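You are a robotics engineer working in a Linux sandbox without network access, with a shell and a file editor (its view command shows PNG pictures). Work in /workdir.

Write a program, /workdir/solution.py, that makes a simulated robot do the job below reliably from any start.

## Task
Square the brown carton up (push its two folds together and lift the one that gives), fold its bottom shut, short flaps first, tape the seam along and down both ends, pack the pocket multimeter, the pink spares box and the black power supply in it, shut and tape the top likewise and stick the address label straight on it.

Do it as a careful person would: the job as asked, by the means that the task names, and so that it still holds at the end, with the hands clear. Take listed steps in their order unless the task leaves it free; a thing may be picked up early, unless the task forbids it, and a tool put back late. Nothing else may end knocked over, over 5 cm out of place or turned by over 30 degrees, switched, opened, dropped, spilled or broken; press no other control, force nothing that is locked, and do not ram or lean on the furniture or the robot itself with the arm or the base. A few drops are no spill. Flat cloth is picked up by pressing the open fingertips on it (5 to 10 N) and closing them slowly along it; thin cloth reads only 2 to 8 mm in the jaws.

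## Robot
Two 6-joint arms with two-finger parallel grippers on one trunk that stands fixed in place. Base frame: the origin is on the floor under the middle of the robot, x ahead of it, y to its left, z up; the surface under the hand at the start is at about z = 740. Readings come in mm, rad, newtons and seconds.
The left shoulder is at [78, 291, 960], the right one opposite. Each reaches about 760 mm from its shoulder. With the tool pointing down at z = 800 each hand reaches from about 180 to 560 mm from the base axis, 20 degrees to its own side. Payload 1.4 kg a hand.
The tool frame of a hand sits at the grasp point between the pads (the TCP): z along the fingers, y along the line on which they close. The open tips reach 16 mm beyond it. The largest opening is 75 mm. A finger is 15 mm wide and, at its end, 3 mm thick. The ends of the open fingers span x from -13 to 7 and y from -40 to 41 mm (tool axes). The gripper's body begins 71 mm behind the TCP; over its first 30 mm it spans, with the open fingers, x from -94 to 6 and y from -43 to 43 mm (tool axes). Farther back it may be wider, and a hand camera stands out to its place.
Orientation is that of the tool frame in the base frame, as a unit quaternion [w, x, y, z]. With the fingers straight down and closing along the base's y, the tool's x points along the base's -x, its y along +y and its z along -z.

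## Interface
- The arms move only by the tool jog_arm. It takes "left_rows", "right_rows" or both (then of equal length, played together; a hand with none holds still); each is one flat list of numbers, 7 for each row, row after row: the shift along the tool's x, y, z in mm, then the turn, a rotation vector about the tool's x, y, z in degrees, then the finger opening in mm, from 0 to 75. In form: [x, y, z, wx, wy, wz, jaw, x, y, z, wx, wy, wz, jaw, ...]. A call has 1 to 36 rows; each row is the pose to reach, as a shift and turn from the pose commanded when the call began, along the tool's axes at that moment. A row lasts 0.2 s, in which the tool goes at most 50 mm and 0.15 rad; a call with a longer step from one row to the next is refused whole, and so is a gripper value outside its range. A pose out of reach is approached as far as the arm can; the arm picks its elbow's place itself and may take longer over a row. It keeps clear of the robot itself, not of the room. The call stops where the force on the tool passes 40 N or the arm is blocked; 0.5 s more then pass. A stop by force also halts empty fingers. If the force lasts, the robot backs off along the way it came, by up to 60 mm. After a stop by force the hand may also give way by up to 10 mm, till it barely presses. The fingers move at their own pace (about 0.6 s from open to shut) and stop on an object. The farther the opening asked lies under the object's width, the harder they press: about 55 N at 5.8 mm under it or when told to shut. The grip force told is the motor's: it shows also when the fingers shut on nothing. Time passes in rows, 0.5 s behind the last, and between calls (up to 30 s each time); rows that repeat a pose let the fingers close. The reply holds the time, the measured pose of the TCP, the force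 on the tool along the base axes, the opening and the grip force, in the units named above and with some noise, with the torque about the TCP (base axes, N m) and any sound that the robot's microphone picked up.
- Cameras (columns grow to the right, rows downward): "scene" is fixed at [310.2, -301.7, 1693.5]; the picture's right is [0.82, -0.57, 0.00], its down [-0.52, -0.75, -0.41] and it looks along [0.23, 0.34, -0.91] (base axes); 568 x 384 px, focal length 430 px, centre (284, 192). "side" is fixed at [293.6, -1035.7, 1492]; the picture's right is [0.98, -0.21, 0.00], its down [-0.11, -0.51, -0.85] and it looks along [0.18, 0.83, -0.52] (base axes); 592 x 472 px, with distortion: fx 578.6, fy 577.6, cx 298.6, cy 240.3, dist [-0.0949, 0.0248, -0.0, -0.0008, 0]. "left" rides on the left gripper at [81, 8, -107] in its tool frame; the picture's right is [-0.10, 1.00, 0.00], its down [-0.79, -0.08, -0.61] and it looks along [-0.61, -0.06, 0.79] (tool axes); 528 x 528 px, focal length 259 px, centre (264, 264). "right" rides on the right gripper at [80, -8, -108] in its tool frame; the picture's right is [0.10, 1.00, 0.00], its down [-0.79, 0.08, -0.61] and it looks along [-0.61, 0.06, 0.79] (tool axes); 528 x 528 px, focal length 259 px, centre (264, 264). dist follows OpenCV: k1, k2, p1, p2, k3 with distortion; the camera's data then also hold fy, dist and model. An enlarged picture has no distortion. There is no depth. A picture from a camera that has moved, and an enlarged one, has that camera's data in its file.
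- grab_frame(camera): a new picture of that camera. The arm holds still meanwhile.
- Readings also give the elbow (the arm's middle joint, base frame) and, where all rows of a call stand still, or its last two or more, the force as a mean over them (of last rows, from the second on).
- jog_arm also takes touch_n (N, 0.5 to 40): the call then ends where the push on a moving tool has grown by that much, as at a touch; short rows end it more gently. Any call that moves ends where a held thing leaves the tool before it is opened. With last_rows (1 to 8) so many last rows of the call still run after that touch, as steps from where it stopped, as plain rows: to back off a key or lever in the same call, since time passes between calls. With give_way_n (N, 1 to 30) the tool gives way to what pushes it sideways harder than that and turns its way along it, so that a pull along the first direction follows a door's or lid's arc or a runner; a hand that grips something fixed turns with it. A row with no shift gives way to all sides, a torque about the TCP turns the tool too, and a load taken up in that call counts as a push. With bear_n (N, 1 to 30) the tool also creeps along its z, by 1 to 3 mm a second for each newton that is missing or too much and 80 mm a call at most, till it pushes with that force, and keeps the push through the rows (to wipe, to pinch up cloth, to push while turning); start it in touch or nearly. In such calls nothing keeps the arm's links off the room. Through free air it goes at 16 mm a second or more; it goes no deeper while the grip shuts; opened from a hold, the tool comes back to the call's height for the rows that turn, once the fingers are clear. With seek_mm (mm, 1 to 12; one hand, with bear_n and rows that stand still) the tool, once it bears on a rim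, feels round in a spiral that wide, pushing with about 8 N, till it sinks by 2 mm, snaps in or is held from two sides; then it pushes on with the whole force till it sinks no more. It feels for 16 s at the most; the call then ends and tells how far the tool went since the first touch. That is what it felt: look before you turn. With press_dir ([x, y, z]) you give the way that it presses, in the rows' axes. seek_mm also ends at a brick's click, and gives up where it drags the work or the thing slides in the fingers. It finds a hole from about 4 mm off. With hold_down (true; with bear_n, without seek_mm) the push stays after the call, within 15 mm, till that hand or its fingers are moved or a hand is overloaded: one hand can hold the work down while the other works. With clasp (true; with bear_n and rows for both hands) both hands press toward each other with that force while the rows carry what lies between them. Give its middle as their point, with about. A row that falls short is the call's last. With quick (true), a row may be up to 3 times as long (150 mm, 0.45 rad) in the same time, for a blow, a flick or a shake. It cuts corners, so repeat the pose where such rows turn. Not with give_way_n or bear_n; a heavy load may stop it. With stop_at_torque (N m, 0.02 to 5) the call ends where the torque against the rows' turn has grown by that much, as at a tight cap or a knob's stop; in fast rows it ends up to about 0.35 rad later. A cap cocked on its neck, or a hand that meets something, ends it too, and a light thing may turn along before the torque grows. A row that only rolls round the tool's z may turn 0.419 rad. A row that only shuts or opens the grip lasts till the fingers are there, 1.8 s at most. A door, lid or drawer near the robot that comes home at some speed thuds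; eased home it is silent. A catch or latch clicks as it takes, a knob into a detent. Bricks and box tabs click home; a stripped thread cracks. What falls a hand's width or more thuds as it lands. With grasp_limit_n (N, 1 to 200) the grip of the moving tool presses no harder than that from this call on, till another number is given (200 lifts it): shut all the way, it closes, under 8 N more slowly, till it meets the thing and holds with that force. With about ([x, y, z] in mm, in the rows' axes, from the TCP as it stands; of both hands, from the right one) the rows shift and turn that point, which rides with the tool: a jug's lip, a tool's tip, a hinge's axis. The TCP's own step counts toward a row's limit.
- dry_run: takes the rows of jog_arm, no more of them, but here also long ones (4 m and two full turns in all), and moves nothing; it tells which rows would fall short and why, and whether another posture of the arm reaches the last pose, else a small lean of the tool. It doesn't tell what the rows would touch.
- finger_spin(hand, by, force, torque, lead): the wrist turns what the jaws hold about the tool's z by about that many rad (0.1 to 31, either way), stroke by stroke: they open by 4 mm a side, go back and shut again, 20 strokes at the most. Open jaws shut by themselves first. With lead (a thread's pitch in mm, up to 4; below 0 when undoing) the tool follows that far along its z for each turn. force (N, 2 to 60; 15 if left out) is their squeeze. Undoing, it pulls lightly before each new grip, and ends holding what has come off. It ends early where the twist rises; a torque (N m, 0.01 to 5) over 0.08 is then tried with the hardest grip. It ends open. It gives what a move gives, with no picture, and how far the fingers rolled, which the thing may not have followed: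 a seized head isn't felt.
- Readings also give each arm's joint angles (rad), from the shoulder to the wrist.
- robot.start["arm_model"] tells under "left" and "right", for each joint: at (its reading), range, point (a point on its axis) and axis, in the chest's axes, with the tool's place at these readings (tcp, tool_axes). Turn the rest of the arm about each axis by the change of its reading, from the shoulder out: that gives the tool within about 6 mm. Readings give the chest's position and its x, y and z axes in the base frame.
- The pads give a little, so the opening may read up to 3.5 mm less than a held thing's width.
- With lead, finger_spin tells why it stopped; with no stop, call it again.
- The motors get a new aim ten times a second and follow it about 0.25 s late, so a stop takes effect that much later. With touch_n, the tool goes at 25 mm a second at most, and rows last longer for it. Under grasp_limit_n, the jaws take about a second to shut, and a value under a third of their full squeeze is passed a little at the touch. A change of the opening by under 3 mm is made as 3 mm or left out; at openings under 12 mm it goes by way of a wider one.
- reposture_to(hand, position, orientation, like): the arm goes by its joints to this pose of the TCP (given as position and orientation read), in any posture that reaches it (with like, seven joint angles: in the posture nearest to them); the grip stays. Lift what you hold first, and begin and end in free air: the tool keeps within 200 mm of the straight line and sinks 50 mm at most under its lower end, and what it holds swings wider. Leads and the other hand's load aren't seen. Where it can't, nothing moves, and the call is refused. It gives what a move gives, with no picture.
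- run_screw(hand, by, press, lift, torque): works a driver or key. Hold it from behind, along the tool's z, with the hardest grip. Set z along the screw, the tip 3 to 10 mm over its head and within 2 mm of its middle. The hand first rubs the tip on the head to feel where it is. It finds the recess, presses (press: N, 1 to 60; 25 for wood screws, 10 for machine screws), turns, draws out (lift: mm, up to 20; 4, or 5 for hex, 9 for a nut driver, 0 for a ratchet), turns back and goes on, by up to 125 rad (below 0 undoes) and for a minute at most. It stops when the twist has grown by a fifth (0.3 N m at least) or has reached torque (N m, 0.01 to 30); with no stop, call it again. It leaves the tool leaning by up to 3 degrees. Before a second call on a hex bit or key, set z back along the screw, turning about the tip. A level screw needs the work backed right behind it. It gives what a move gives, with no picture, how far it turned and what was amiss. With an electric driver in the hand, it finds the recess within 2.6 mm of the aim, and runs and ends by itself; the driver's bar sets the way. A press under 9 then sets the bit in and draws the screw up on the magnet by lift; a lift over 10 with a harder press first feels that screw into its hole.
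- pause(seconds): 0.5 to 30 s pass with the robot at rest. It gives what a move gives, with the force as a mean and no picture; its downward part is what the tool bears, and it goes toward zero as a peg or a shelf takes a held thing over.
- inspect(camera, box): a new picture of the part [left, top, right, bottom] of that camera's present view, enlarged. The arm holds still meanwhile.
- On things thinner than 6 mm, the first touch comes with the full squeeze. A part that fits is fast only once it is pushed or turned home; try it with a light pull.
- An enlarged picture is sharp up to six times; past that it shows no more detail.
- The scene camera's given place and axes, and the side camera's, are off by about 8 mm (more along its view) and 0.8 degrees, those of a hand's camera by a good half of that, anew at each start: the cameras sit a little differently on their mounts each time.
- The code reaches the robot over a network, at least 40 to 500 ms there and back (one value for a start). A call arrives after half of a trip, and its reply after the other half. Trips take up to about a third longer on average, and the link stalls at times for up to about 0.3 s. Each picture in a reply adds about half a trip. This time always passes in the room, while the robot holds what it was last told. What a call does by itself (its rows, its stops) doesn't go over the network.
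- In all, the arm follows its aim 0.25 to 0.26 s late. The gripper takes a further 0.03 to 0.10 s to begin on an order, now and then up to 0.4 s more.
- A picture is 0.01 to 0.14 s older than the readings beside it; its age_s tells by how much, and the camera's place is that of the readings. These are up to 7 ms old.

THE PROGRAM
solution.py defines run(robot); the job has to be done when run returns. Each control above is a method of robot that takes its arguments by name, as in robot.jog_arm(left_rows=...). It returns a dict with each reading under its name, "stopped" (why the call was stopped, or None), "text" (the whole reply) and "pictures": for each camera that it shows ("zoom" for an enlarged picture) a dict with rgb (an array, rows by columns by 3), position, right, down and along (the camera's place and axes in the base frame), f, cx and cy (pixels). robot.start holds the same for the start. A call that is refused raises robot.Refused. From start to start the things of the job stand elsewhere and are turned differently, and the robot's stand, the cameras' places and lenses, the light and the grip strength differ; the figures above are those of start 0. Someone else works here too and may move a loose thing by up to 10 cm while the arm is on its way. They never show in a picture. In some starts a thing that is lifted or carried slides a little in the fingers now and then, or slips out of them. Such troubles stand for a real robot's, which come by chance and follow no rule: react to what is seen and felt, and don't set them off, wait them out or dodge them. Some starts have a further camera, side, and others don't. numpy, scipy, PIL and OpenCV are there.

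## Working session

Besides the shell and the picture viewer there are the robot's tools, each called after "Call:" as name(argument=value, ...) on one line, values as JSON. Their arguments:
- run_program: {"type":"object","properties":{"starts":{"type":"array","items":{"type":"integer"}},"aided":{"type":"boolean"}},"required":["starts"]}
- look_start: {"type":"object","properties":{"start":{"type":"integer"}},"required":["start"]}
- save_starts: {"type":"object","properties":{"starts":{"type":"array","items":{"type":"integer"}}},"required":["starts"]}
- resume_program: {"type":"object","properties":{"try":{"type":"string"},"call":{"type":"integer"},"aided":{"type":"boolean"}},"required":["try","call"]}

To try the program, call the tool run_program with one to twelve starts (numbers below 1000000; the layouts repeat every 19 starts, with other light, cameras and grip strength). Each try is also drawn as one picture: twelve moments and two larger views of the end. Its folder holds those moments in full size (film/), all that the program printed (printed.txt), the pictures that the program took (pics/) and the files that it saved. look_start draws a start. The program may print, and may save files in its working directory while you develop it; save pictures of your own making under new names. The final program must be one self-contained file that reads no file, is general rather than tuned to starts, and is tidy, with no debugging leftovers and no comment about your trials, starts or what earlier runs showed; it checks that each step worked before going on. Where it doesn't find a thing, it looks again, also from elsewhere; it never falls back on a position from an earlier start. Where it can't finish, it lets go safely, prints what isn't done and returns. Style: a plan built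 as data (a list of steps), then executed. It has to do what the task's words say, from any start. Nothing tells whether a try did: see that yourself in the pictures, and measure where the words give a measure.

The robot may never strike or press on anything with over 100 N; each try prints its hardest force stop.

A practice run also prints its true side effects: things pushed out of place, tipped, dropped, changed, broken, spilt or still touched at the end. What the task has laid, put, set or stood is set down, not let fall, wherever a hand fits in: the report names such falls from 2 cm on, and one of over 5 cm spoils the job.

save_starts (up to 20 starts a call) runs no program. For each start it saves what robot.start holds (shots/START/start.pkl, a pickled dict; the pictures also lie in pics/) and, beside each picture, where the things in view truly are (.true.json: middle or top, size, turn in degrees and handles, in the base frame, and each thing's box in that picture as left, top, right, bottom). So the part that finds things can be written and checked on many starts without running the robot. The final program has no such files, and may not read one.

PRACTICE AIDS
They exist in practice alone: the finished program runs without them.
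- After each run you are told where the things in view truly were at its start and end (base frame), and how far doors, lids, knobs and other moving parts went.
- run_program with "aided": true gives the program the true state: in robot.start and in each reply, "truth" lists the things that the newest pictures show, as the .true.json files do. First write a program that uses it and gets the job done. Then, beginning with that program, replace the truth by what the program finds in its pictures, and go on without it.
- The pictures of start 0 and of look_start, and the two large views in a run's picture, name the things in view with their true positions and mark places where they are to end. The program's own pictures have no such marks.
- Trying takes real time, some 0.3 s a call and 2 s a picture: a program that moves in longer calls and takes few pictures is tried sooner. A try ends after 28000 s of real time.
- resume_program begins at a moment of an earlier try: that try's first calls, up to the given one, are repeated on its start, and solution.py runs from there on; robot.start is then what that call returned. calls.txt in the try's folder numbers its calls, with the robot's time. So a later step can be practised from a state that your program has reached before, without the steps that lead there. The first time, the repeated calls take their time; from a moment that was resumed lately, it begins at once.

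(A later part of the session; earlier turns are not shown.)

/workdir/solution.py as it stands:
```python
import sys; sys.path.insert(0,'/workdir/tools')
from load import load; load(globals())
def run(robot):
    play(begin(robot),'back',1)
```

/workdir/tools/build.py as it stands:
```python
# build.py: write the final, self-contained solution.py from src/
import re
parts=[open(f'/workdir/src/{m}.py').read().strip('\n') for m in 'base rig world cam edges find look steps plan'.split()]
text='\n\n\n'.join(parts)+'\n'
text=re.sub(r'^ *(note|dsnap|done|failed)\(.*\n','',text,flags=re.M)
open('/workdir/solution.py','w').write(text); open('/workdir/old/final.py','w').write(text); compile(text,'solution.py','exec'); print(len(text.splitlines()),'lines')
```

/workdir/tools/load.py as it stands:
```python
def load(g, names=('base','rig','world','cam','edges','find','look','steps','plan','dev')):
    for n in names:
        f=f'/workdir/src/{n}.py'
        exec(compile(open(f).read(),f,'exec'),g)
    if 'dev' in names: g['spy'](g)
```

```bash
cd /workdir; grep -H "^aside" runs/07[57]*/log.txt | sed -E 's/runs\/[0-9]+_start//; s/\/log.txt:aside//; s/ lm.*//' | awk '{printf "%s | ", $0; if (NR%2==0) print ""}' | cut -c1-150; sed -n 660,975p src/steps.py
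```

```text
114 [-82.   57.  175.5] -0.0 6.4 19.3 146.9 rip, rip, rip | 114 [-82.  57. 103.] 0.0 4.8 21.2 89.0 rip, rip, rip | 
115 [-82.   57.  175.5] 0.0 3.0 18.2 99.7 rip, rip | 115 [-82.  57. 103.] -0.1 5.8 21.4 21.0 rip, rip, rip | 
116 [-82.   57.  175.5] 0.0 4.9 19.3 118.5 rip, rip | 116 [-82.  57. 103.] 0.0 4.9 21.2 43.5 rip, rip, rip | 
117 [-82.   57.  175.5] 0.0 5.8 21.2 70.5 rip, rip, rip | 117 [-55.  57. 103.] -0.0 5.3 19.2 28.3 rip, rip | 
118 [-82.   57.  175.5] 0.0 6.1 19.3 99.9 rip, rip, rip | 118 [-82.  57. 103.] -0.2 6.4 22.5 13.8 rip, rip | 
119 [-82.   57.  175.5] -0.0 4.4 19.3 99.5 rip, rip | 119 [-82.  57. 103.] 0.1 3.8 16.9 13.0 rip, rip, rip | 
120 [-82.   57.  175.5] 0.0 4.6 19.3 101.3 rip, rip, rip | 120 [-82.  57. 103.] -0.2 6.2 16.3 17.3 rip, rip | 
121 [-82.   57.  175.5] -0.0 4.1 19.3 146.1 rip, rip, rip | 121 [-82.  57. 103.] 0.0 4.9 21.2 112.7 rip, rip, rip | 
122 [-82.   57.  175.5] 0.0 4.6 19.3 146.5 rip, rip | 122 [-82.  57. 103.] 0.0 4.9 21.2 110.6 rip, rip, rip | 
123 [-82.   57.  175.5] 0.0 3.9 19.3 99.5 rip, rip, rip | 123 [-82.  57. 103.] -0.2 7.1 13.9 27.1 rip, rip | 
124 [-82.   57.  175.5] 0.0 4.8 19.9 130.4 rip, rip, rip | 124 [-82.  57. 103.] 0.0 5.1 21.2 77.4 rip, rip, rip | 
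125 [-82.   57.  175.5] 0.0 5.4 19.3 111.0 rip, rip, rip | 125 [-82.  57. 103.] 0.0 5.6 21.2 39.5 rip, rip, rip | 
126 [-82.   57.  175.5] 0.0 5.1 21.2 105.6 rip, rip, rip | 126 [-82.  57. 103.] 0.0 3.8 19.0 50.5 rip, rip, rip | 
127 [-82.   57.  175.5] 0.0 3.4 19.0 145.6 rip, rip, rip | 127 [-82.  57. 103.] 0.0 4.9 21.2 147.6 rip, rip, rip | 
128 [-82.   57.  175.5] 0.0 4.8 21.2 71.1 rip, rip, rip | 128 [-82.  57. 103.] -0.1 5.3 15.5 16.7 rip, rip, rip | 
129 [-82.   57.  175.5] 0.0 5.3 19.4 113.1 rip, rip, rip | 129 [-82.  57. 103.] 0.0 5.3 21.2 96.0 rip, rip | 
130 [-82.   57.  175.5] 0.0 3.7 19.3 116.5 rip, rip | 130 [-82.  57. 103.] 0.0 4.4 21.2 42.7 rip, rip, rip | 
131 [-82.   57.  175.5] 0.0 5.5 19.3 143.9 rip, rip, rip | 131 [-82.  57. 103.] -0.0 4.9 21.2 88.2 rip, rip | 
132 [-82.   57.  175.5] 0.0 3.4 19.3 99.5 rip, rip, rip | 132 [-82.  57. 103.] -0.2 5.9 15.0 29.0 rip, rip, rip | 
133 [-82.   57.  175.5] 0.0 5.0 19.3 144.8 rip, rip, rip | 133 [-82.  57. 103.] -0.0 4.6 21.2 77.9 rip, rip | 
134 [-82.   57.  175.5] 0.0 3.1 19.2 83.4 rip, rip | 134 [-82.  57. 103.] -0.1 5.7 21.4 17.5 rip, rip, rip | 
135 [-82.   57.  175.5] 0.0 4.3 19.3 116.0 rip, rip, rip | 135 [-82.  57. 103.] 0.0 5.0 21.2 46.0 rip, rip | 
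136 [-82.   57.  175.5] -0.0 5.8 21.2 70.4 rip, rip | 136 [-55.  57. 103.] -0.0 5.3 18.9 30.4 rip, rip | 
137 [-82.   57.  175.5] -0.0 5.4 19.3 99.8 rip, rip | 137 [-82.  57. 103.] -0.2 6.3 22.5 15.3 rip, rip | 


def check_tape(job):
    """Each hand looks at its end of the carton: there has to be tape all along the seam and down both ends."""
    seen = collections.defaultdict(list)
    for _ in range(3):
        for side, s, askew in zip(SIDES, (-1, 1), ((-35, 35), (-62, -30))):
            job.step_back(side, job.box.at(s * LONG / 2, 0, -20), 240, (35, 65), bearing(-s * job.box.u) + vec(*askew))
        job.see_carton(*SIDES)
        box = job.box
        parts = {"seam": ([box.at(x, 0, CARD) for x in range(-98, 99, 14)], UP),
                 **{side + " end": ([box.at(s * (LONG / 2 + CARD + 3), 0, z) for z in (-14, -23, -32)], s * box.u) for side, s in zip(SIDES, (-1, 1))}}
        for view, (name, (points, outward)) in itertools.product([job.snapshot(side) for side in SIDES], parts.items()):
            seen[name].append(tape_shows(view, box, np.array(points), outward))
        best = {name: np.fmax.reduce(rows) for name, rows in seen.items()}
        note("orange", *(v * 10 for v in best.values()))
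        if all(np.all(v > TAPE_HUE) for v in best.values()):
            break
    for name, v in best.items():
        if np.any(v < TAPE_HUE):
            job.taped.discard(box.rim)
            raise Trouble(f"there is tape missing on the {name}")
    job.sealed.add(box.rim)


CLASP_AXES = {"left": pointing(UP, vec(1, 0, 0), 66).R, "right": frame((-0.75, 0.5, -0.45), x=(-0.25, -0.8, -0.55))}


def clasp_keys(job, stages):
    """Keys for the closed fingertips of both hands at the carton's end walls; a stage is (carton, point on its axis, gap, force).
    The rest of each hand keeps clear of the plane of its wall."""
    keys = []
    for box, point, gap, force in stages:
        key, half = {}, LONG / 2 + CARD + max(gap, 2)
        swept = [block(Pose(point, box.place.R), (-half, half), (-165, 165), (-165, 165))]
        for side, s in zip(SIDES, (1, -1)):
            want = Pose(point - box.u * s * half, box.place.R @ CLASP_AXES[side])
            want = job.rig.hands[side].ease(want, 0, keys[-1][side] if keys else None, swept)
            key[side], key[side + "_push"] = want - box.u * s * min(gap - 2, 0), box.u * s * force
        keys.append(key)
    return keys


def slide_carton(job):
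    """Bring the standing carton to the work place: while it is empty and open by its far flap, else clasped by its ends."""
    if not job.packed and job.box.folded["far"] < 12:
        return stand_up(job)
    moved = lambda part: job.box.moved(job.box.pose.toward(job.work[job.box.rim], part))
    stages = ((0, 40, 0), (0, 15, 0), (0, -4, 0), *((k / 4, -4, 6) for k in range(5)), (1, 0, 0), (1, 30, 0))
    keys = job.approach(lambda: clasp_keys(job, [(moved(part), moved(part).at(0, 0, -40), *rest) for part, *rest in stages]), job.see_carton)
    job.rig.move(*keys[1:-2], speed=40, turn=15)
    for hand in (job.left, job.right):
        hand.trim(moved(1).u)
    job.rig.move(keys[-3], rest=3)
    note("slid")
    job.left.bias = job.right.bias = np.zeros(6)
    job.rig.move(*keys[-2:], speed=60)
    job.know_carton(moved(1))
    job.see_carton(*SIDES, afresh=True)


def lay_down(job):
    """Clasp the carton off its middle and lift it: it swings between the fingertips, and is set down with its taped end away."""
    rig, clasp, others = job.rig, vec(0, -40, 113), job.rig.things("carton", "table")
    outline = np.vstack([fence(LONG, HIGH + FLAP, z, 4) - (0, FLAP / 2, 0, 0) for z in (10, 80, 160)])
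    spots = [level(job.work[ON_BOTTOM] @ vec(0, ahead, 0), yaw) for ahead in range(0, 71, 10) for yaw in (-56, -62, -68)]
    end = lying(max(spots, key=lambda s: min(clearance(carried_along(s, outline), others), 20) - abs(s.p[0] - 470) / 8
                    - abs(bearing(s.R[:, 0]) + 62) / 3), ON_BOTTOM)

    def stage(part, height, gap=-4, force=8):
        first, last = job.box.pose @ clasp, end.pose @ vec(0, -clasp[1], ON_BOTTOM + FLAP - clasp[2])
        point = (first + (last - first) * part) * vec(1, 1, 0) + UP * (TABLE + height)
        return job.box.moved(job.box.place.toward(end.place, part)), point, gap, force

    stages = ((0, 113, 40, 0), (0, 113, 15, 0), (0, 113, -4, 0), (0, 113), (0.15, 140), (0.35, 170), (0.5, 180), (0.75, 150), (1, 117),
              (1, 117, 0, 0), (1, 120, 30, 0))
    keys = job.approach(lambda: clasp_keys(job, [stage(*s) for s in stages]), job.follow_carton)
    for part in (keys[1:4], keys[4:5], keys[5:7], keys[7:9], keys[9:]):
        rig.move(*part, speed=50, turn=20, rest=3)
        note("roll")
    unturned = job.box.moved(end.place)
    job.know_carton(end)
    job.see_carton(*SIDES, afresh=True, or_else=[Carton(end.place, ON_BOTTOM), unturned])


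# Where an item goes on the carton's floor, how it is gripped for that, and how far the hand tilts to fit in between the flaps.
Slot = collections.namedtuple("Slot", "x y lean along tilt")
SLOTS = {METER: Slot(3, 7, 0, 0, 11), SPARES: Slot(-38, 31, -8, 26, 19), SUPPLY: Slot(58, 31, 32, 0, 18)}


def packing_grips(name):
    return [item_grip(name, SLOTS[name].lean, SLOTS[name].along, turn=turn) for turn in (0, 180)]


def packing_grip(job, name, place):
    return max(((grip_room(job.right, name, place @ g), g) for g in packing_grips(name)), key=lambda g: g[0])


def over_floor(job, x, y, z, tilt):
    return job.box.pose @ Pose((x, y, 2 * CARD + z), rot((1, 0, 0), tilt))


def look_inside(job, name):
    """Look down into the carton for an item; tells whether it is to be seen there."""
    job.approach(lambda: [{"right": over_floor(job, 8, 0, 205, 10) @ pointing(UP * 0, vec(1, 0, 0), -8), "right_jaw": 75}], job.see_carton)
    place = job.box.place
    others = job.box.boxes() + [INSIDE_LOOKS[n].at(place @ p).boxes[0] for n, p in job.packed.items() if n != name]
    sighting = locate([job.snapshot("right")], INSIDE_LOOKS[name], place @ job.packed.get(name, ORIGIN), 90, 90, others)
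    if sighting.sure:
        job.packed[name] = place.inv() @ sighting.found
        job.doubted.discard(name)
        job.rig.world.pop(name, None)
        note("inside", job.packed[name].p[:2], bearing(job.packed[name].R[:, 0]))
    return sighting.sure


def hand_over(job, name):
    """Bring an item to where the right hand can grip it for packing; if need be, first to where that hand gets at it at all."""
    ways = [grip for hand, grip in item_ways(job, name, (0, 12, -12)) if hand is job.right]
    handy = [lambda spot, least=least: packing_grip(job, name, spot)[0] > least for least in (1.8, 1.3)]
    within_reach = lambda spot: any(grip_room(job.right, name, spot @ grip) > 1.7 for grip in ways)
    for _ in range(4):
        if packing_grip(job, name, job.places[name])[0] > 1:
            return
        if not (shift_item(job, name, *handy) or shift_item(job, name, within_reach) or drag_item(job, name)):
            break
    raise Trouble(f"the {name} is out of reach")


def pack(job, name):
    """The right hand lays an item on the carton's floor."""
    rig, hand, slot, width = job.rig, job.right, SLOTS[name], ITEMS[name][1]
    hand_over(job, name)
    grip = packing_grip(job, name, job.places[name])[1]
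    pick_up(job, hand, name, grip)
    turn = level((0, 0, 0), 0 if grip.R[0, 0] < 0 else 180)
    key = lambda height: {"right": over_floor(job, slot.x, slot.y, height + width / 2 * sin(slot.tilt), slot.tilt) @ turn}
    job.approach(lambda: [key(190)], job.follow_carton)
    job.see_held(hand)
    if max(np.divide(grip.gap(hand.tool.inv()), (14, 12))) > 1:
        raise Trouble(f"the {name} has slid in the fingers")
    rig.move(key(180), key(55), speed=70)
    note("in")
    if norm(hand.miss) > 10:
        raise Trouble("the hand is caught in the carton")
    rig.go(key(2), touch_n=15)
    note("down", hand.width)
    if not job.still_holds(hand):
        raise Trouble(f"the {name} has slipped out of the fingers")
    release(job, hand, width + 8)
    rig.move({"right": hand.goal + UP * 185}, speed=90)
    note("out")
    hand.use(TIP)
    job.packed[name] = Pose((slot.x, slot.y, 0))
    job.doubted.discard(name)
    look_inside(job, name)


def meter_extent(job):
    """How far the multimeter reaches toward the carton's far wall."""
    return max((job.packed[METER] @ rectangle(*ITEMS[METER]))[:, 1])


def meter_is_aside(job):
    return len(job.packed) > 1 or meter_extent(job) < 3 * job.nudges - 12


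def push_meter_aside(job):
    """The hand gets down only in the far half of the carton: push the multimeter to the near wall, at last by opening the fingers.
    If it lies askew, push the end that stands out."""
    def keys():
        place, behind = job.packed[METER], np.clip(meter_extent(job) + 15, 14, 54)
        x = np.clip(place.p[0] - 4 + 120 * place.R[0, 0] * place.R[1, 0], -16, 30)
        stages = ((behind, 195, 0), (behind, 11, 0), (10, 11, 0), *((10, 11, jaw) for jaw in (14, 26, 38, 48)), (12, 195, 30))
        return [{"right": over_floor(job, x, y, z, 9 + y / 4) @ pointing(UP * 0, vec(1, 0, 0), (x - 3) / 2.4), "right_jaw": jaw, "rows": 2}
                for y, z, jaw in stages]

    _, down, *pushes, out = job.approach(keys, job.follow_carton)
    job.rig.move(down, speed=70)
    note("beside")
    job.rig.move(*pushes, speed=25)
    note("pushed")
    job.rig.move(out, speed=90)
    job.nudges += 1
    if not look_inside(job, METER):
        raise Trouble("the multimeter is not to be seen in the carton")


def label_grip(swing, camera):
    """The fingertips in the label's axes, above and below the end that stands out from the feeder."""
    return PINCH @ level((0, 0, 0), swing) @ Pose((0, 0, 0), frame((0, 1, 0), x=(camera, 0, 0)))


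def label_place(box):
    """Where the label's pinched end belongs: it lies along the seam, on the far flap."""
    return Pose(box.at(PINCH.p[1], 31, CARD), frame(UP, y=box.u))


def laying(box, slope, pitch):
    """The label's pinched end, pitched down, while its free end is at its place; the line between them has this slope."""
    return (label_place(box) + box.u * (97 - 95.5 * cos(slope)) + UP * 95.5 * sin(slope)).turned(box.t, pitch)


def laying_pitch(job, tool):
    """The least pitch at which the left hand can lay the label that it holds at this point, or None."""
    hand = job.left
    for pitch in range(25, 51, 5):
        poses = [laying(job.box, slope, pitch) @ tool.inv() @ hand.tool + UP * 25 * (slope > 40) for slope in (pitch / 5 + 4, 60)]
        if all(hand.reach(p) > 0.17 and clearance(arm_balls("left", p @ hand.tool.inv(), 0), job.rig.things()) > 6 for p in poses):
            return pitch


def take_label(job):
    rig, hand, tools = job.rig, job.left, []

    def keys():
        place, ways = job.places[LABEL], itertools.product(range(15, 71, 5), range(-45, 31, 15), (-1, 1))
        for pitch, swing, camera in sorted(ways, key=lambda way: way[0] + abs(way[1]) / 2):
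            tips, jaw = place @ label_grip(swing, camera).turned((-1, 0, 0), pitch), 18 + pitch / 2
            shifts = (0, 18 - 18 * cos(pitch), 18 * sin(pitch)), (0, 10, 45), (0, 0, 120)
            poses = [tips @ Pose((0, 0, -45)), tips, *(tips + place.R @ shift for shift in shifts)]
            tools.append(TIP @ label_grip(swing, camera).inv() @ PINCH)
            if all(hand.reach(p) > 0.17 and hand.room(p, jaw, but=(LABEL,), alone=True) > 8 for p in poses) and laying_pitch(job, tools[-1]):
                note("way", pitch, swing, camera, laying_pitch(job, tools[-1]))
                return [{"left": p, "left_jaw": jaw * (k < 2)} for k, p in enumerate(poses)]
        raise Trouble("the label is out of reach")

    _, around, shut, *peeled = job.peeling = job.approach(keys, lambda _: job.see(LABEL, "right", afresh=True))
    job.doubted.add(LABEL)
    rig.move(around, speed=40, rest=0)
    rig.move(shut, speed=20, rest=5, grasp_limit_n=HOLDS[LABEL].force)
    note("pinched", hand.width)
    park(job, "right")
    rig.move(*peeled, speed=40)
    rig.world["feeder"] = rig.world[LABEL][:1]
    job.hold(hand, LABEL, PINCH @ tools[-1].inv())
    job.doubted.discard(LABEL)


def give_label_back(job):
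    """Lay the label back on its feeder, the way it was peeled off."""
    clear, around, *peeled = job.peeling
    job.left.held = job.left.carried = None
    job.left.use(TIP)
    job.rig.travel("left", peeled[-1]["left"])
    job.rig.move(*peeled[::-1], {**around, "rows": 4}, clear, speed=40)
    park(job, "left")


def dab(job, along, across=0, jaw=0, tilt=0):
    """Keys by which the right hand presses straight down on the label; rubbing would drag the carton along."""
    hand, box = job.right, job.box
    poses = [pointing(label_place(box) @ vec(across, along, 2), box.t, lean).turned(box.t, tilt) for lean in range(0, 40, 5)]
    pose = next((p for p in poses if hand.reach(p + UP * 60) > 0.25), poses[-1])
    return [{"right": pose + UP * 12, "right_jaw": jaw}, {"right": pose - UP * 4, "speed": 40},
            {"right_push": -UP * 8, "rows": 2}, {"rows": 4}, {"right_push": UP * 0, "rows": 2}, {"right": pose + UP * 12}]


def lay_label(job):
    """Set the label's free end down first and lay the rest after it; the right hand holds it while the left slips out."""
    rig, hand = job.rig, job.left

    def keys():
        pitch = laying_pitch(job, hand.tool) or 40
        way = [laying(job.box, slope, pitch) for slope in np.linspace(pitch + 18, pitch / 5, 6)]
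        return [{"left": pose} for pose in (way[0] + UP * 30, *way)]

    def see(_):
        job.step_back("right", hand.goal @ vec(0, 50, -30), 260, (15, 45))
        job.see_label_held()
        return job.see_carton("right")

    _, above, *down = job.approach(keys, see)
    far, middle = dab(job, 80, tilt=15), dab(job, 47, tilt=15)
    rig.travel("right", far[0]["right"] + UP * 40 + job.box.u * 20, 0)
    rig.move(above, speed=50)
    hand.trim()
    rig.move(*down, speed=30)
    note("laid")
    rig.move(*far, *middle[:4], speed=70)
    note("pressed")
    dsnap("pressed")
    hand.held = hand.carried = None
    job.labelled = 1
    rig.move({"left": hand.goal + UP * 6, "left_jaw": 14, "rows": 4}, {"left": hand.goal @ Pose((0, -60, 6))}, speed=25)
    hand.use(TIP)
    rig.move(*middle[4:], speed=70)
    note("away")


def press_label(job):
    """Press the label down, along its middle and its edges, and see that it lies flat and straight."""
    park(job, "left")
    job.approach(lambda: [raised(dab(job, 40)[0], 70)], job.see_carton)
    for across in (0, -26, 26):
        job.rig.move(*(key for along in (78, 40, 2) for key in dab(job, along, across, 18)), speed=70)
        note("dabbed")
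    for side in SIDES:
        job.step_back(side, job.box.at(), 270, (30, 50))
    job.see_carton(*SIDES)
    place = label_place(job.box)
    sighting, bends = locate_label([job.snapshot(side) for side in SIDES], place, 0)
    note("label", sighting.edges * 100, (place.inv() @ sighting.found).p, np.degrees(rotvec(place.R.T @ sighting.found.R)), bends)
    if not sighting.sure or max(np.abs(bends)) > 6 or max(np.divide(place.gap(sighting.found), (15, 6))) > 1:
        raise Trouble("the label does not lie flat and straight")
    job.labelled = 2
```

```bash
cd /workdir; python3 tools/build.py; python3 tools/lint.py; wc solution.py; head -40 solution.py; grep -nE "note\(|dsnap|done\(job, step\)|failed\(|/workdir|open\(" solution.py
```

```text
2349 lines
unused top _
unused top run
undefined []
longest 155
  2349  15764 118642 solution.py
import collections
import contextlib
import copy
import functools
import itertools
import math
import re
import numpy as np
import cv2
from scipy.optimize import least_squares
from scipy.sparse import coo_matrix
from scipy.sparse.csgraph import connected_components
from scipy.spatial.distance import cdist
from scipy.spatial.transform import Rotation

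TABLE = 740.0
UP = np.array([0.0, 0.0, 1.0])
SIDES = ("left", "right")


def vec(*a):
    return np.array(a, float)


def norm(v):
    return math.sqrt(np.dot(v, v))


def unit(v):
    return np.asarray(v, float) / norm(v)


def cross(a, b):
    return vec(a[1] * b[2] - a[2] * b[1], a[2] * b[0] - a[0] * b[2], a[0] * b[1] - a[1] * b[0])


def cos(deg):
    return math.cos(math.radians(deg))
```

Call:
run_program(starts=[138,139,140,141,142,143,144,145,146,147])

```text
start 138: the program ran to its end; ended at 1453 s after 552 calls; force stops 0; side effects: none; picture: runs/085_start138/film.png
truly, at the start (base frame, mm): pocket multimeter middle [314.0, 98.0, 754.0], turned -68.0 degrees; brown carton inside top [371.0, -257.0, 818.0], turned -102.0 degrees; pink spares box middle [327.0, -11.0, 754.0], turned 8.0 degrees; black power supply middle [549.0, -102.0, 755.0], turned 123.0 degrees; address label middle [488.0, 32.0, 815.0], turned -64.0 degrees; brown carton front bottom flap middle [328.0, -248.0, 742.0], turned to 0.0 degrees (shut 90.0, open 0.0); brown carton left bottom flap middle [340.0, -215.0, 748.0], turned to 0.0 degrees (shut 90.0, open 0.0); brown carton back bottom flap middle [296.0, -394.0, 751.0], turned to 0.0 degrees (shut 90.0, open 0.0); brown carton right bottom flap middle [293.0, -430.0, 744.0], turned to -0.0 degrees (shut 90.0, open 0.0); brown carton left wall middle [420.0, -232.0, 748.0], turned to 2.0 degrees (shut 90.0, open 0.0); brown carton back wall middle [381.0, -413.0, 751.0], turned to 178.0 degrees (shut 90.0, open 0.0); brown carton right wall middle [373.0, -447.0, 744.0], turned to 2.0 degrees (shut 90.0, open 0.0); brown carton left top flap middle [501.0, -250.0, 748.0], turned to 0.0 degrees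 (shut 90.0, open 0.0); brown carton front top flap middle [497.0, -285.0, 742.0], turned to 0.0 degrees (shut 90.0, open 0.0); brown carton back top flap middle [465.0, -431.0, 751.0], turned to 0.0 degrees (shut 90.0, open 0.0); brown carton right top flap middle [454.0, -465.0, 744.0], turned to -0.0 degrees (shut 90.0, open 0.0)
truly, at the end (base frame, mm): brown carton middle [494.0, -125.0, 790.0], turned -60.0 degrees; pocket multimeter middle [388.0, -191.0, 762.0], turned -150.0 degrees; pink spares box middle [436.0, -118.0, 761.0], turned -149.0 degrees; black power supply middle [481.0, -198.0, 762.0], turned 31.0 degrees; address label middle [455.0, -149.0, 840.0], turned -150.0 degrees; brown carton right top flap middle [465.0, -231.0, 834.0], turned to 90.0 degrees (shut 90.0, open 0.0); brown carton back top flap middle [398.0, -189.0, 838.0], turned to 90.2 degrees (shut 90.0, open 0.0); brown carton back wall middle [365.0, -208.0, 790.0], turned to 92.6 degrees (shut 90.0, open 0.0); brown carton right wall middle [486.0, -263.0, 790.0], turned to 87.4 degrees (shut 90.0, open 0.0); blue tape gun middle [528.0, -652.0, 769.0], turned -7.0 degrees; brown carton right bottom flap middle [465.0, -231.0, 745.0], turned to 89.7 degrees (shut 90.0, open 0.0); brown carton front top flap middle [461.0, -145.0, 838.0], turned to 90.3 degrees (shut 90.0, open 0.0); brown carton back bottom flap middle [398.0, -189.0, 742.0], turned to 90.0 degrees (shut 90.0, open 0.0); brown carton left top flap middle [393.0, -102.0, 834.0], turned to 90.0 degrees (shut 90.0, open 0.0)
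truly, parts that move: brown carton front bottom flap turns from 90 (shut) to 0 (open) degrees: 0 at the start, -9.7 to 90.4 on the way, 90 at the end; brown carton left bottom flap turns from 90 (shut) to 0 (open) degrees: 0 at the start, 0 to 153.3 on the way, 89.7 at the end; brown carton back bottom flap turns from 90 (shut) to 0 (open) degrees: 0 at the start, -2.1 to 90.4 on the way, 90 at the end; brown carton right bottom flap turns from 90 (shut) to 0 (open) degrees: -0 at the start, -0 to 139.9 on the way, 89.7 at the end; brown carton left wall turns from 90 (shut) to 0 (open) degrees: 2 at the start, 2 to 135 on the way, 87.4 at the end; brown carton back wall turns from 90 (shut) to 0 (open) degrees: 178 at the start, 45 to 178 on the way, 92.6 at the end; brown carton right wall turns from 90 (shut) to 0 (open) degrees: 2 at the start, 2 to 135 on the way, 87.4 at the end; brown carton left top flap turns from 90 (shut) to 0 (open) degrees: 0 at the start, 0 to 139.8 on the way, 90 at the end
The job is done.

start 139: the program ran to its end; ended at 1479 s after 563 calls; force stops 0; side effects: none; picture: runs/085_start139/film.png
truly, at the start (base frame, mm): brown carton middle [367.0, -200.0, 742.0], turned -95.0 degrees; pocket multimeter middle [326.0, 247.0, 754.0], turned 87.0 degrees; brown carton inside top [325.0, -197.0, 818.0], turned -95.0 degrees; pink spares box middle [354.0, 121.0, 754.0], turned -3.0 degrees; black power supply middle [389.0, 15.0, 755.0], turned -95.0 degrees; address label middle [519.0, 126.0, 815.0], turned -96.0 degrees; brown carton left bottom flap middle [288.0, -158.0, 748.0], turned to 0.0 degrees (shut 90.0, open 0.0); brown carton left wall middle [370.0, -166.0, 748.0], turned to 2.0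 degrees (shut 90.0, open 0.0); brown carton front bottom flap middle [281.0, -192.0, 742.0], turned to 0.0 degrees (shut 90.0, open 0.0); brown carton left top flap middle [452.0, -173.0, 748.0], turned to 0.0 degrees (shut 90.0, open 0.0); brown carton front top flap middle [453.0, -209.0, 742.0], turned to 0.0 degrees (shut 90.0, open 0.0); label feeder middle [545.0, 123.0, 777.0], turned -96.0 degrees; brown carton back bottom flap middle [267.0, -342.0, 751.0], turned to 0.0 degrees (shut 90.0, open 0.0); brown carton back wall middle [353.0, -350.0, 751.0], turned to 178.0 degrees (shut 90.0, open 0.0); brown carton right bottom flap middle [267.0, -377.0, 744.0], turned to -0.0 degrees (shut 90.0, open 0.0); brown carton right wall middle [349.0, -385.0, 744.0], turned to 2.0 degrees (shut 90.0, open 0.0)
truly, at the end (base frame, mm): brown carton middle [488.0, -124.0, 790.0], turned -60.0 degrees; pocket multimeter middle [387.0, -191.0, 762.0], turned 30.0 degrees; brown carton inside top [422.0, -163.0, 748.0], turned -60.0 degrees; pink spares box middle [430.0, -115.0, 761.0], turned -149.0 degrees; black power supply middle [478.0, -200.0, 762.0], turned 32.0 degrees; address label middle [449.0, -153.0, 840.0], turned -149.0 degrees; blue tape gun middle [487.0, -590.0, 769.0], turned 3.0 degrees; brown carton right top flap middle [459.0, -230.0, 834.0], turned to 90.0 degrees (shut 90.0, open 0.0); brown carton back top flap middle [391.0, -187.0, 838.0], turned to 90.2 degrees (shut 90.0, open 0.0); brown carton back wall middle [358.0, -206.0, 790.0], turned to 92.2 degrees (shut 90.0, open 0.0); brown carton right wall middle [479.0, -262.0, 790.0], turned to 87.8 degrees (shut 90.0, open 0.0); brown carton right bottom flap middle [459.0, -230.0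, 745.0], turned to 89.7 degrees (shut 90.0, open 0.0); brown carton front top flap middle [455.0, -143.0, 838.0], turned to 90.3 degrees (shut 90.0, open 0.0); brown carton back bottom flap middle [391.0, -187.0, 742.0], turned to 90.0 degrees (shut 90.0, open 0.0); brown carton left top flap middle [387.0, -101.0, 834.0], turned to 90.0 degrees (shut 90.0, open 0.0); label feeder middle [545.0, 123.0, 777.0], turned -96.0 degrees
truly, parts that move: brown carton left bottom flap turns from 90 (shut) to 0 (open) degrees: 0 at the start, 0 to 151.9 on the way, 89.7 at the end; brown carton left wall turns from 90 (shut) to 0 (open) degrees: 2 at the start, 2 to 135 on the way, 87.8 at the end; brown carton front bottom flap turns from 90 (shut) to 0 (open) degrees: 0 at the start, -8.5 to 90.4 on the way, 90 at the end; brown carton left top flap turns from 90 (shut) to 0 (open) degrees: 0 at the start, 0 to 139.7 on the way, 90 at the end; brown carton front top flap turns from 90 (shut) to 0 (open) degrees: 0 at the start, -2.1 to 90.4 on the way, 90.3 at the end; brown carton back bottom flap turns from 90 (shut) to 0 (open) degrees: 0 at the start, -2 to 90.4 on the way, 90 at the end; brown carton back wall turns from 90 (shut) to 0 (open) degrees: 178 at the start, 45 to 178 on the way, 92.2 at the end; brown carton right bottom flap turns from 90 (shut) to 0 (open) degrees: -0 at the start, -0 to 140.7 on the way, 89.7 at the end
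pack the pocket multimeter: the pocket multimeter is not in the fingers
The job is done.

start 140: the program ran to its end; ended at 1471 s after 544 calls; force stops 0; side effects: none; picture: runs/085_start140/film.png
truly, at the start (base frame, mm): brown carton middle [439.0, -73.0, 742.0], turned -99.0 degrees; pocket multimeter middle [553.0, 270.0, 754.0], turned -11.0 degrees; brown carton inside top [397.0, -66.0, 818.0], turned -99.0 degrees; pink spares box middle [387.0, 138.0, 754.0], turned -158.0 degrees; black power supply middle [516.0, 125.0, 755.0], turned -108.0 degrees; address label middle [668.0, 159.0, 815.0], turned -85.0 degrees; brown carton front bottom flap middle [354.0, -59.0, 742.0], turned to 0.0 degrees (shut 90.0, open 0.0); brown carton back bottom flap middle [330.0, -207.0, 751.0], turned to 0.0 degrees (shut 90.0, open 0.0); brown carton left bottom flap middle [363.0, -25.0, 748.0], turned to 0.0 degrees (shut 90.0, open 0.0); brown carton right bottom flap middle [328.0, -242.0, 744.0], turned to -0.0 degrees (shut 90.0, open 0.0); brown carton back wall middle [415.0, -221.0, 751.0], turned to 178.0 degrees (shut 90.0, open 0.0); brown carton left wall middle [445.0, -38.0, 748.0], turned to 2.0 degrees (shut 90.0, open 0.0); brown carton right wall middle [409.0, -255.0, 744.0], turned to 2.0 degrees (shut 90.0, open 0.0); brown carton left top flap middle [526.0, -51.0, 748.0], turned to 0.0 degrees (shut 90.0, open 0.0); brown carton front top flap middle [524.0, -87.0, 742.0], turned to 0.0 degrees (shut 90.0, open 0.0); brown carton back top flap middle [500.0, -234.0, 751.0], turned to 0.0 degrees (shut 90.0, open 0.0)
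truly, at the end (base frame, mm): brown carton middle [497.0, -117.0, 790.0], turned -58.0 degrees; pocket multimeter middle [395.0, -189.0, 762.0], turned -148.0 degrees; brown carton inside top [431.0, -158.0, 748.0], turned -58.0 degrees; pink spares box middle [438.0, -113.0, 761.0], turned 33.0 degrees; black power supply middle [492.0, -196.0, 762.0], turned -148.0 degrees; address label middle [459.0, -144.0, 840.0], turned -148.0 degrees; blue tape gun middle [508.0, -509.0, 769.0], turned 8.0 degrees; brown carton right top flap middle [470.0, -224.0, 834.0], turned to 90.0 degrees (shut 90.0, open 0.0); brown carton back top flap middle [402.0, -183.0, 838.0], turned to 90.2 degrees (shut 90.0, open 0.0); brown carton back wall middle [369.0, -203.0, 790.0], turned to 92.5 degrees (shut 90.0, open 0.0); brown carton right wall middle [492.0, -256.0, 790.0], turned to 87.5 degrees (shut 90.0, open 0.0); brown carton right bottom flap middle [470.0, -224.0, 745.0], turned to 89.7 degrees (shut 90.0, open 0.0); brown carton front top flap middle [464.0, -137.0, 838.0], turned to 90.3 degrees (shut 90.0, open 0.0); brown carton back bottom flap middle [402.0, -183.0, 742.0], turned to 90.0 degrees (shut 90.0, open 0.0); brown carton left top flap middle [396.0, -97.0, 834.0], turned to 90.0 degrees (shut 90.0, open 0.0)
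truly, parts that move: brown carton front bottom flap turns from 90 (shut) to 0 (open) degrees: 0 at the start, -8.4 to 90.4 on the way, 90 at the end; brown carton back bottom flap turns from 90 (shut) to 0 (open) degrees: 0 at the start, -2.7 to 90.4 on the way, 90 at the end; brown carton left bottom flap turns from 90 (shut) to 0 (open) degrees: 0 at the start, 0 to 151.6 on the way, 89.7 at the end; brown carton right bottom flap turns from 90 (shut) to 0 (open) degrees: -0 at the start, -0 to 142.3 on the way, 89.7 at the end; brown carton back wall turns from 90 (shut) to 0 (open) degrees: 178 at the start, 45 to 178 on the way, 92.5 at the end; brown carton left wall turns from 90 (shut) to 0 (open) degrees: 2 at the start, 2 to 135 on the way, 87.5 at the end; brown carton right wall turns from 90 (shut) to 0 (open) degrees: 2 at the start, 2 to 135 on the way, 87.5 at the end; brown carton left top flap turns from 90 (shut) to 0 (open) degrees: 0 at the start, 0 to 139.8 on the way, 90 at the end
fold the top's long flaps: the long flaps are caught
The job is done.

start 141: the program ran to its end; ended at 1334 s after 526 calls; force stops 0; side effects: none; picture: runs/085_start141/film.png
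truly, at the start (base frame, mm): brown carton middle [507.0, -75.0, 742.0], turned -112.0 degrees; pocket multimeter middle [406.0, 294.0, 754.0], turned 42.0 degrees; brown carton inside top [468.0, -59.0, 818.0], turned -112.0 degrees; pink spares box middle [390.0, 145.0, 754.0], turned -93.0 degrees; black power supply middle [537.0, 118.0, 755.0], turned -103.0 degrees; address label middle [615.0, 230.0, 815.0], turned -90.0 degrees; brown carton back bottom flap middle [371.0, -181.0, 751.0], turned to 0.0 degrees (shut 90.0, open 0.0); brown carton right bottom flap middle [361.0, -215.0, 744.0], turned to -0.0 degrees (shut 90.0, open 0.0); brown carton front bottom flap middle [427.0, -42.0, 742.0], turned to 0.0 degrees (shut 90.0, open 0.0); brown carton left bottom flap middle [444.0, -11.0, 748.0], turned to 0.0 degrees (shut 90.0, open 0.0); brown carton back wall middle [451.0, -214.0, 751.0], turned to 178.0 degrees (shut 90.0, open 0.0); brown carton right wall middle [437.0, -247.0, 744.0], turned to 2.0 degrees (shut 90.0, open 0.0); brown carton left wall middle [520.0, -42.0, 748.0], turned to 2.0 degrees (shut 90.0, open 0.0); brown carton back top flap middle [531.0, -246.0, 751.0], turned to 0.0 degrees (shut 90.0, open 0.0); brown carton right top flap middle [514.0, -277.0, 744.0], turned to -0.0 degrees (shut 90.0, open 0.0); brown carton front top flap middle [587.0, -107.0, 742.0], turned to 0.0 degrees (shut 90.0, open 0.0)
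truly, at the end (base frame, mm): brown carton middle [494.0, -118.0, 790.0], turned -59.0 degrees; pocket multimeter middle [392.0, -189.0, 762.0], turned 31.0 degrees; brown carton inside top [428.0, -158.0, 748.0], turned -59.0 degrees; black power supply middle [482.0, -195.0, 762.0], turned -148.0 degrees; address label middle [455.0, -148.0, 840.0], turned -149.0 degrees; blue tape gun middle [498.0, -467.0, 769.0], turned 10.0 degrees; brown carton right top flap middle [466.0, -224.0, 834.0], turned to 90.0 degrees (shut 90.0, open 0.0); brown carton back top flap middle [398.0, -183.0, 838.0], turned to 90.2 degrees (shut 90.0, open 0.0); brown carton back wall middle [365.0, -202.0, 790.0], turned to 92.5 degrees (shut 90.0, open 0.0); brown carton right wall middle [486.0, -257.0, 790.0], turned to 87.5 degrees (shut 90.0, open 0.0); brown carton right bottom flap middle [466.0, -224.0, 745.0], turned to 89.7 degrees (shut 90.0, open 0.0); brown carton front top flap middle [461.0, -138.0, 838.0], turned to 90.3 degrees (shut 90.0, open 0.0); brown carton back bottom flap middle [398.0, -183.0, 742.0], turned to 90.0 degrees (shut 90.0, open 0.0); brown carton left top flap middle [393.0, -96.0, 834.0], turned to 90.0 degrees (shut 90.0, open 0.0)
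truly, parts that move: brown carton back bottom flap turns from 90 (shut) to 0 (open) degrees: 0 at the start, -2.2 to 90.4 on the way, 90 at the end; brown carton right bottom flap turns from 90 (shut) to 0 (open) degrees: -0 at the start, -0 to 140.5 on the way, 89.7 at the end; brown carton front bottom flap turns from 90 (shut) to 0 (open) degrees: 0 at the start, -8.5 to 90.4 on the way, 90 at the end; brown carton left bottom flap turns from 90 (shut) to 0 (open) degrees: 0 at the start, 0 to 152.3 on the way, 89.7 at the end; brown carton back wall turns from 90 (shut) to 0 (open) degrees: 178 at the start, 45 to 178 on the way, 92.5 at the end; brown carton right wall turns from 90 (shut) to 0 (open) degrees: 2 at the start, 2 to 135 on the way, 87.5 at the end; brown carton left wall turns from 90 (shut) to 0 (open) degrees: 2 at the start, 2 to 135 on the way, 87.5 at the end; brown carton back top flap turns from 90 (shut) to 0 (open) degrees: 0 at the start, 0 to 90.3 on the way, 90.2 at the end
The job is done.

start 142: the program ran to its end; ended at 1504 s after 532 calls; force stops 0; side effects: none; picture: runs/085_start142/film.png
truly, at the start (base frame, mm): brown carton middle [349.0, -237.0, 742.0], turned -84.0 degrees; pocket multimeter middle [390.0, 99.0, 754.0], turned 103.0 degrees; brown carton inside top [307.0, -241.0, 818.0], turned -84.0 degrees; pink spares box middle [222.0, -18.0, 754.0], turned 26.0 degrees; black power supply middle [363.0, -24.0, 755.0], turned 116.0 degrees; address label middle [498.0, 63.0, 815.0], turned -88.0 degrees; brown carton left wall middle [346.0, -202.0, 748.0], turned to 2.0 degrees (shut 90.0, open 0.0); brown carton front bottom flap middle [263.0, -245.0, 742.0], turned to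 0.0 degrees (shut 90.0, open 0.0); brown carton left bottom flap middle [263.0, -210.0, 748.0], turned to 0.0 degrees (shut 90.0, open 0.0); brown carton back wall middle [364.0, -386.0, 751.0], turned to 178.0 degrees (shut 90.0, open 0.0); brown carton back bottom flap middle [278.0, -394.0, 751.0], turned to 0.0 degrees (shut 90.0, open 0.0); brown carton front top flap middle [435.0, -228.0, 742.0], turned to 0.0 degrees (shut 90.0, open 0.0); brown carton left top flap middle [428.0, -194.0, 748.0], turned to 0.0 degrees (shut 90.0, open 0.0); brown carton back top flap middle [450.0, -377.0, 751.0], turned to 0.0 degrees (shut 90.0, open 0.0); blue tape gun middle [358.0, -610.0, 769.0], turned 31.0 degrees; carton leaflet middle [703.0, -297.0, 873.0], turned -91.0 degrees
truly, at the end (base frame, mm): brown carton middle [493.0, -128.0, 790.0], turned -60.0 degrees; pocket multimeter middle [387.0, -194.0, 762.0], turned 30.0 degrees; brown carton inside top [427.0, -166.0, 748.0], turned -60.0 degrees; pink spares box middle [433.0, -120.0, 761.0], turned -149.0 degrees; black power supply middle [481.0, -206.0, 762.0], turned 31.0 degrees; address label middle [454.0, -152.0, 840.0], turned -150.0 degrees; blue tape gun middle [357.0, -612.0, 769.0], turned 32.0 degrees; brown carton right top flap middle [463.0, -233.0, 834.0], turned to 90.0 degrees (shut 90.0, open 0.0); brown carton back top flap middle [395.0, -189.0, 838.0], turned to 90.2 degrees (shut 90.0, open 0.0); brown carton back wall middle [362.0, -208.0, 790.0], turned to 91.7 degrees (shut 90.0, open 0.0); brown carton right wall middle [483.0, -265.0, 790.0], turned to 88.3 degrees (shut 90.0, open 0.0); brown carton front top flap middle [460.0, -147.0, 838.0], turned to 90.3 degrees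 (shut 90.0, open 0.0); brown carton back bottom flap middle [395.0, -189.0, 742.0], turned to 90.0 degrees (shut 90.0, open 0.0); brown carton left top flap middle [392.0, -104.0, 834.0], turned to 90.0 degrees (shut 90.0, open 0.0)
truly, parts that move: brown carton left wall turns from 90 (shut) to 0 (open) degrees: 2 at the start, 2 to 135 on the way, 88.3 at the end; brown carton front bottom flap turns from 90 (shut) to 0 (open) degrees: 0 at the start, -8.7 to 90.4 on the way, 90 at the end; brown carton left bottom flap turns from 90 (shut) to 0 (open) degrees: 0 at the start, 0 to 151.1 on the way, 89.7 at the end; brown carton back wall turns from 90 (shut) to 0 (open) degrees: 178 at the start, 45 to 178 on the way, 91.7 at the end; brown carton back bottom flap turns from 90 (shut) to 0 (open) degrees: 0 at the start, -2.1 to 90.4 on the way, 90 at the end; brown carton front top flap turns from 90 (shut) to 0 (open) degrees: 0 at the start, -1.8 to 90.4 on the way, 90.3 at the end; brown carton left top flap turns from 90 (shut) to 0 (open) degrees: 0 at the start, 0 to 139.7 on the way, 90 at the end; brown carton back top flap turns from 90 (shut) to 0 (open) degrees: 0 at the start, 0 to 90.3 on the way, 90.2 at the end
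The job is done.

start 143: the program ran to its end; ended at 1359 s after 551 calls; force stops 0; side effects: none; picture: runs/085_start143/film.png
truly, at the start (base frame, mm): brown carton middle [430.0, -145.0, 742.0], turned -79.0 degrees; pocket multimeter middle [382.0, 202.0, 754.0], turned -12.0 degrees; brown carton inside top [389.0, -154.0, 818.0], turned -79.0 degrees; pink spares box middle [331.0, 70.0, 754.0], turned -5.0 degrees; black power supply middle [424.0, 75.0, 755.0], turned 140.0 degrees; address label middle [557.0, 225.0, 815.0], turned -106.0 degrees; brown carton left bottom flap middle [343.0, -127.0, 748.0], turned to 0.0 degrees (shut 90.0, open 0.0); brown carton front bottom flap middle [346.0, -162.0, 742.0], turned to 0.0 degrees (shut 90.0, open 0.0); brown carton left wall middle [423.0, -111.0, 748.0], turned to 2.0 degrees (shut 90.0, open 0.0); brown carton back bottom flap middle [374.0, -309.0, 751.0], turned to 0.0 degrees (shut 90.0, open 0.0); brown carton left top flap middle [504.0, -95.0, 748.0], turned to 0.0 degrees (shut 90.0, open 0.0); brown carton front top flap middle [515.0, -129.0, 742.0], turned to 0.0 degrees (shut 90.0, open 0.0); brown carton back wall middle [459.0, -293.0, 751.0], turned to 178.0 degrees (shut 90.0, open 0.0); brown carton right bottom flap middle [385.0, -343.0, 744.0], turned to -0.0 degrees (shut 90.0, open 0.0); brown carton right wall middle [466.0, -327.0, 744.0], turned to 2.0 degrees (shut 90.0, open 0.0); brown carton back top flap middle [544.0, -276.0, 751.0], turned to 0.0 degrees (shut 90.0, open 0.0)
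truly, at the end (base frame, mm): brown carton middle [485.0, -122.0, 790.0], turned -60.0 degrees; pocket multimeter middle [381.0, -189.0, 762.0], turned -150.0 degrees; brown carton inside top [419.0, -161.0, 748.0], turned -60.0 degrees; pink spares box middle [423.0, -114.0, 761.0], turned 31.0 degrees; black power supply middle [472.0, -199.0, 762.0], turned 31.0 degrees; address label middle [448.0, -149.0, 840.0], turned -149.0 degrees; blue tape gun middle [479.0, -480.0, 769.0], turned 35.0 degrees; brown carton right top flap middle [456.0, -228.0, 834.0], turned to 90.0 degrees (shut 90.0, open 0.0); brown carton back top flap middle [389.0, -186.0, 838.0], turned to 90.2 degrees (shut 90.0, open 0.0); brown carton back wall middle [356.0, -205.0, 790.0], turned to 92.6 degrees (shut 90.0, open 0.0); brown carton right wall middle [477.0, -260.0, 790.0], turned to 87.4 degrees (shut 90.0, open 0.0); brown carton right bottom flap middle [456.0, -228.0, 745.0], turned to 89.7 degrees (shut 90.0, open 0.0); brown carton front top flap middle [452.0, -141.0, 838.0], turned to 90.3 degrees (shut 90.0, open 0.0); brown carton back bottom flap middle [389.0, -186.0, 742.0], turned to 90.0 degrees (shut 90.0, open 0.0); label feeder middle [582.0, 218.0, 777.0], turned -106.0 degrees; brown carton left top flap middle [385.0, -99.0, 834.0], turned to 90.0 degrees (shut 90.0, open 0.0)
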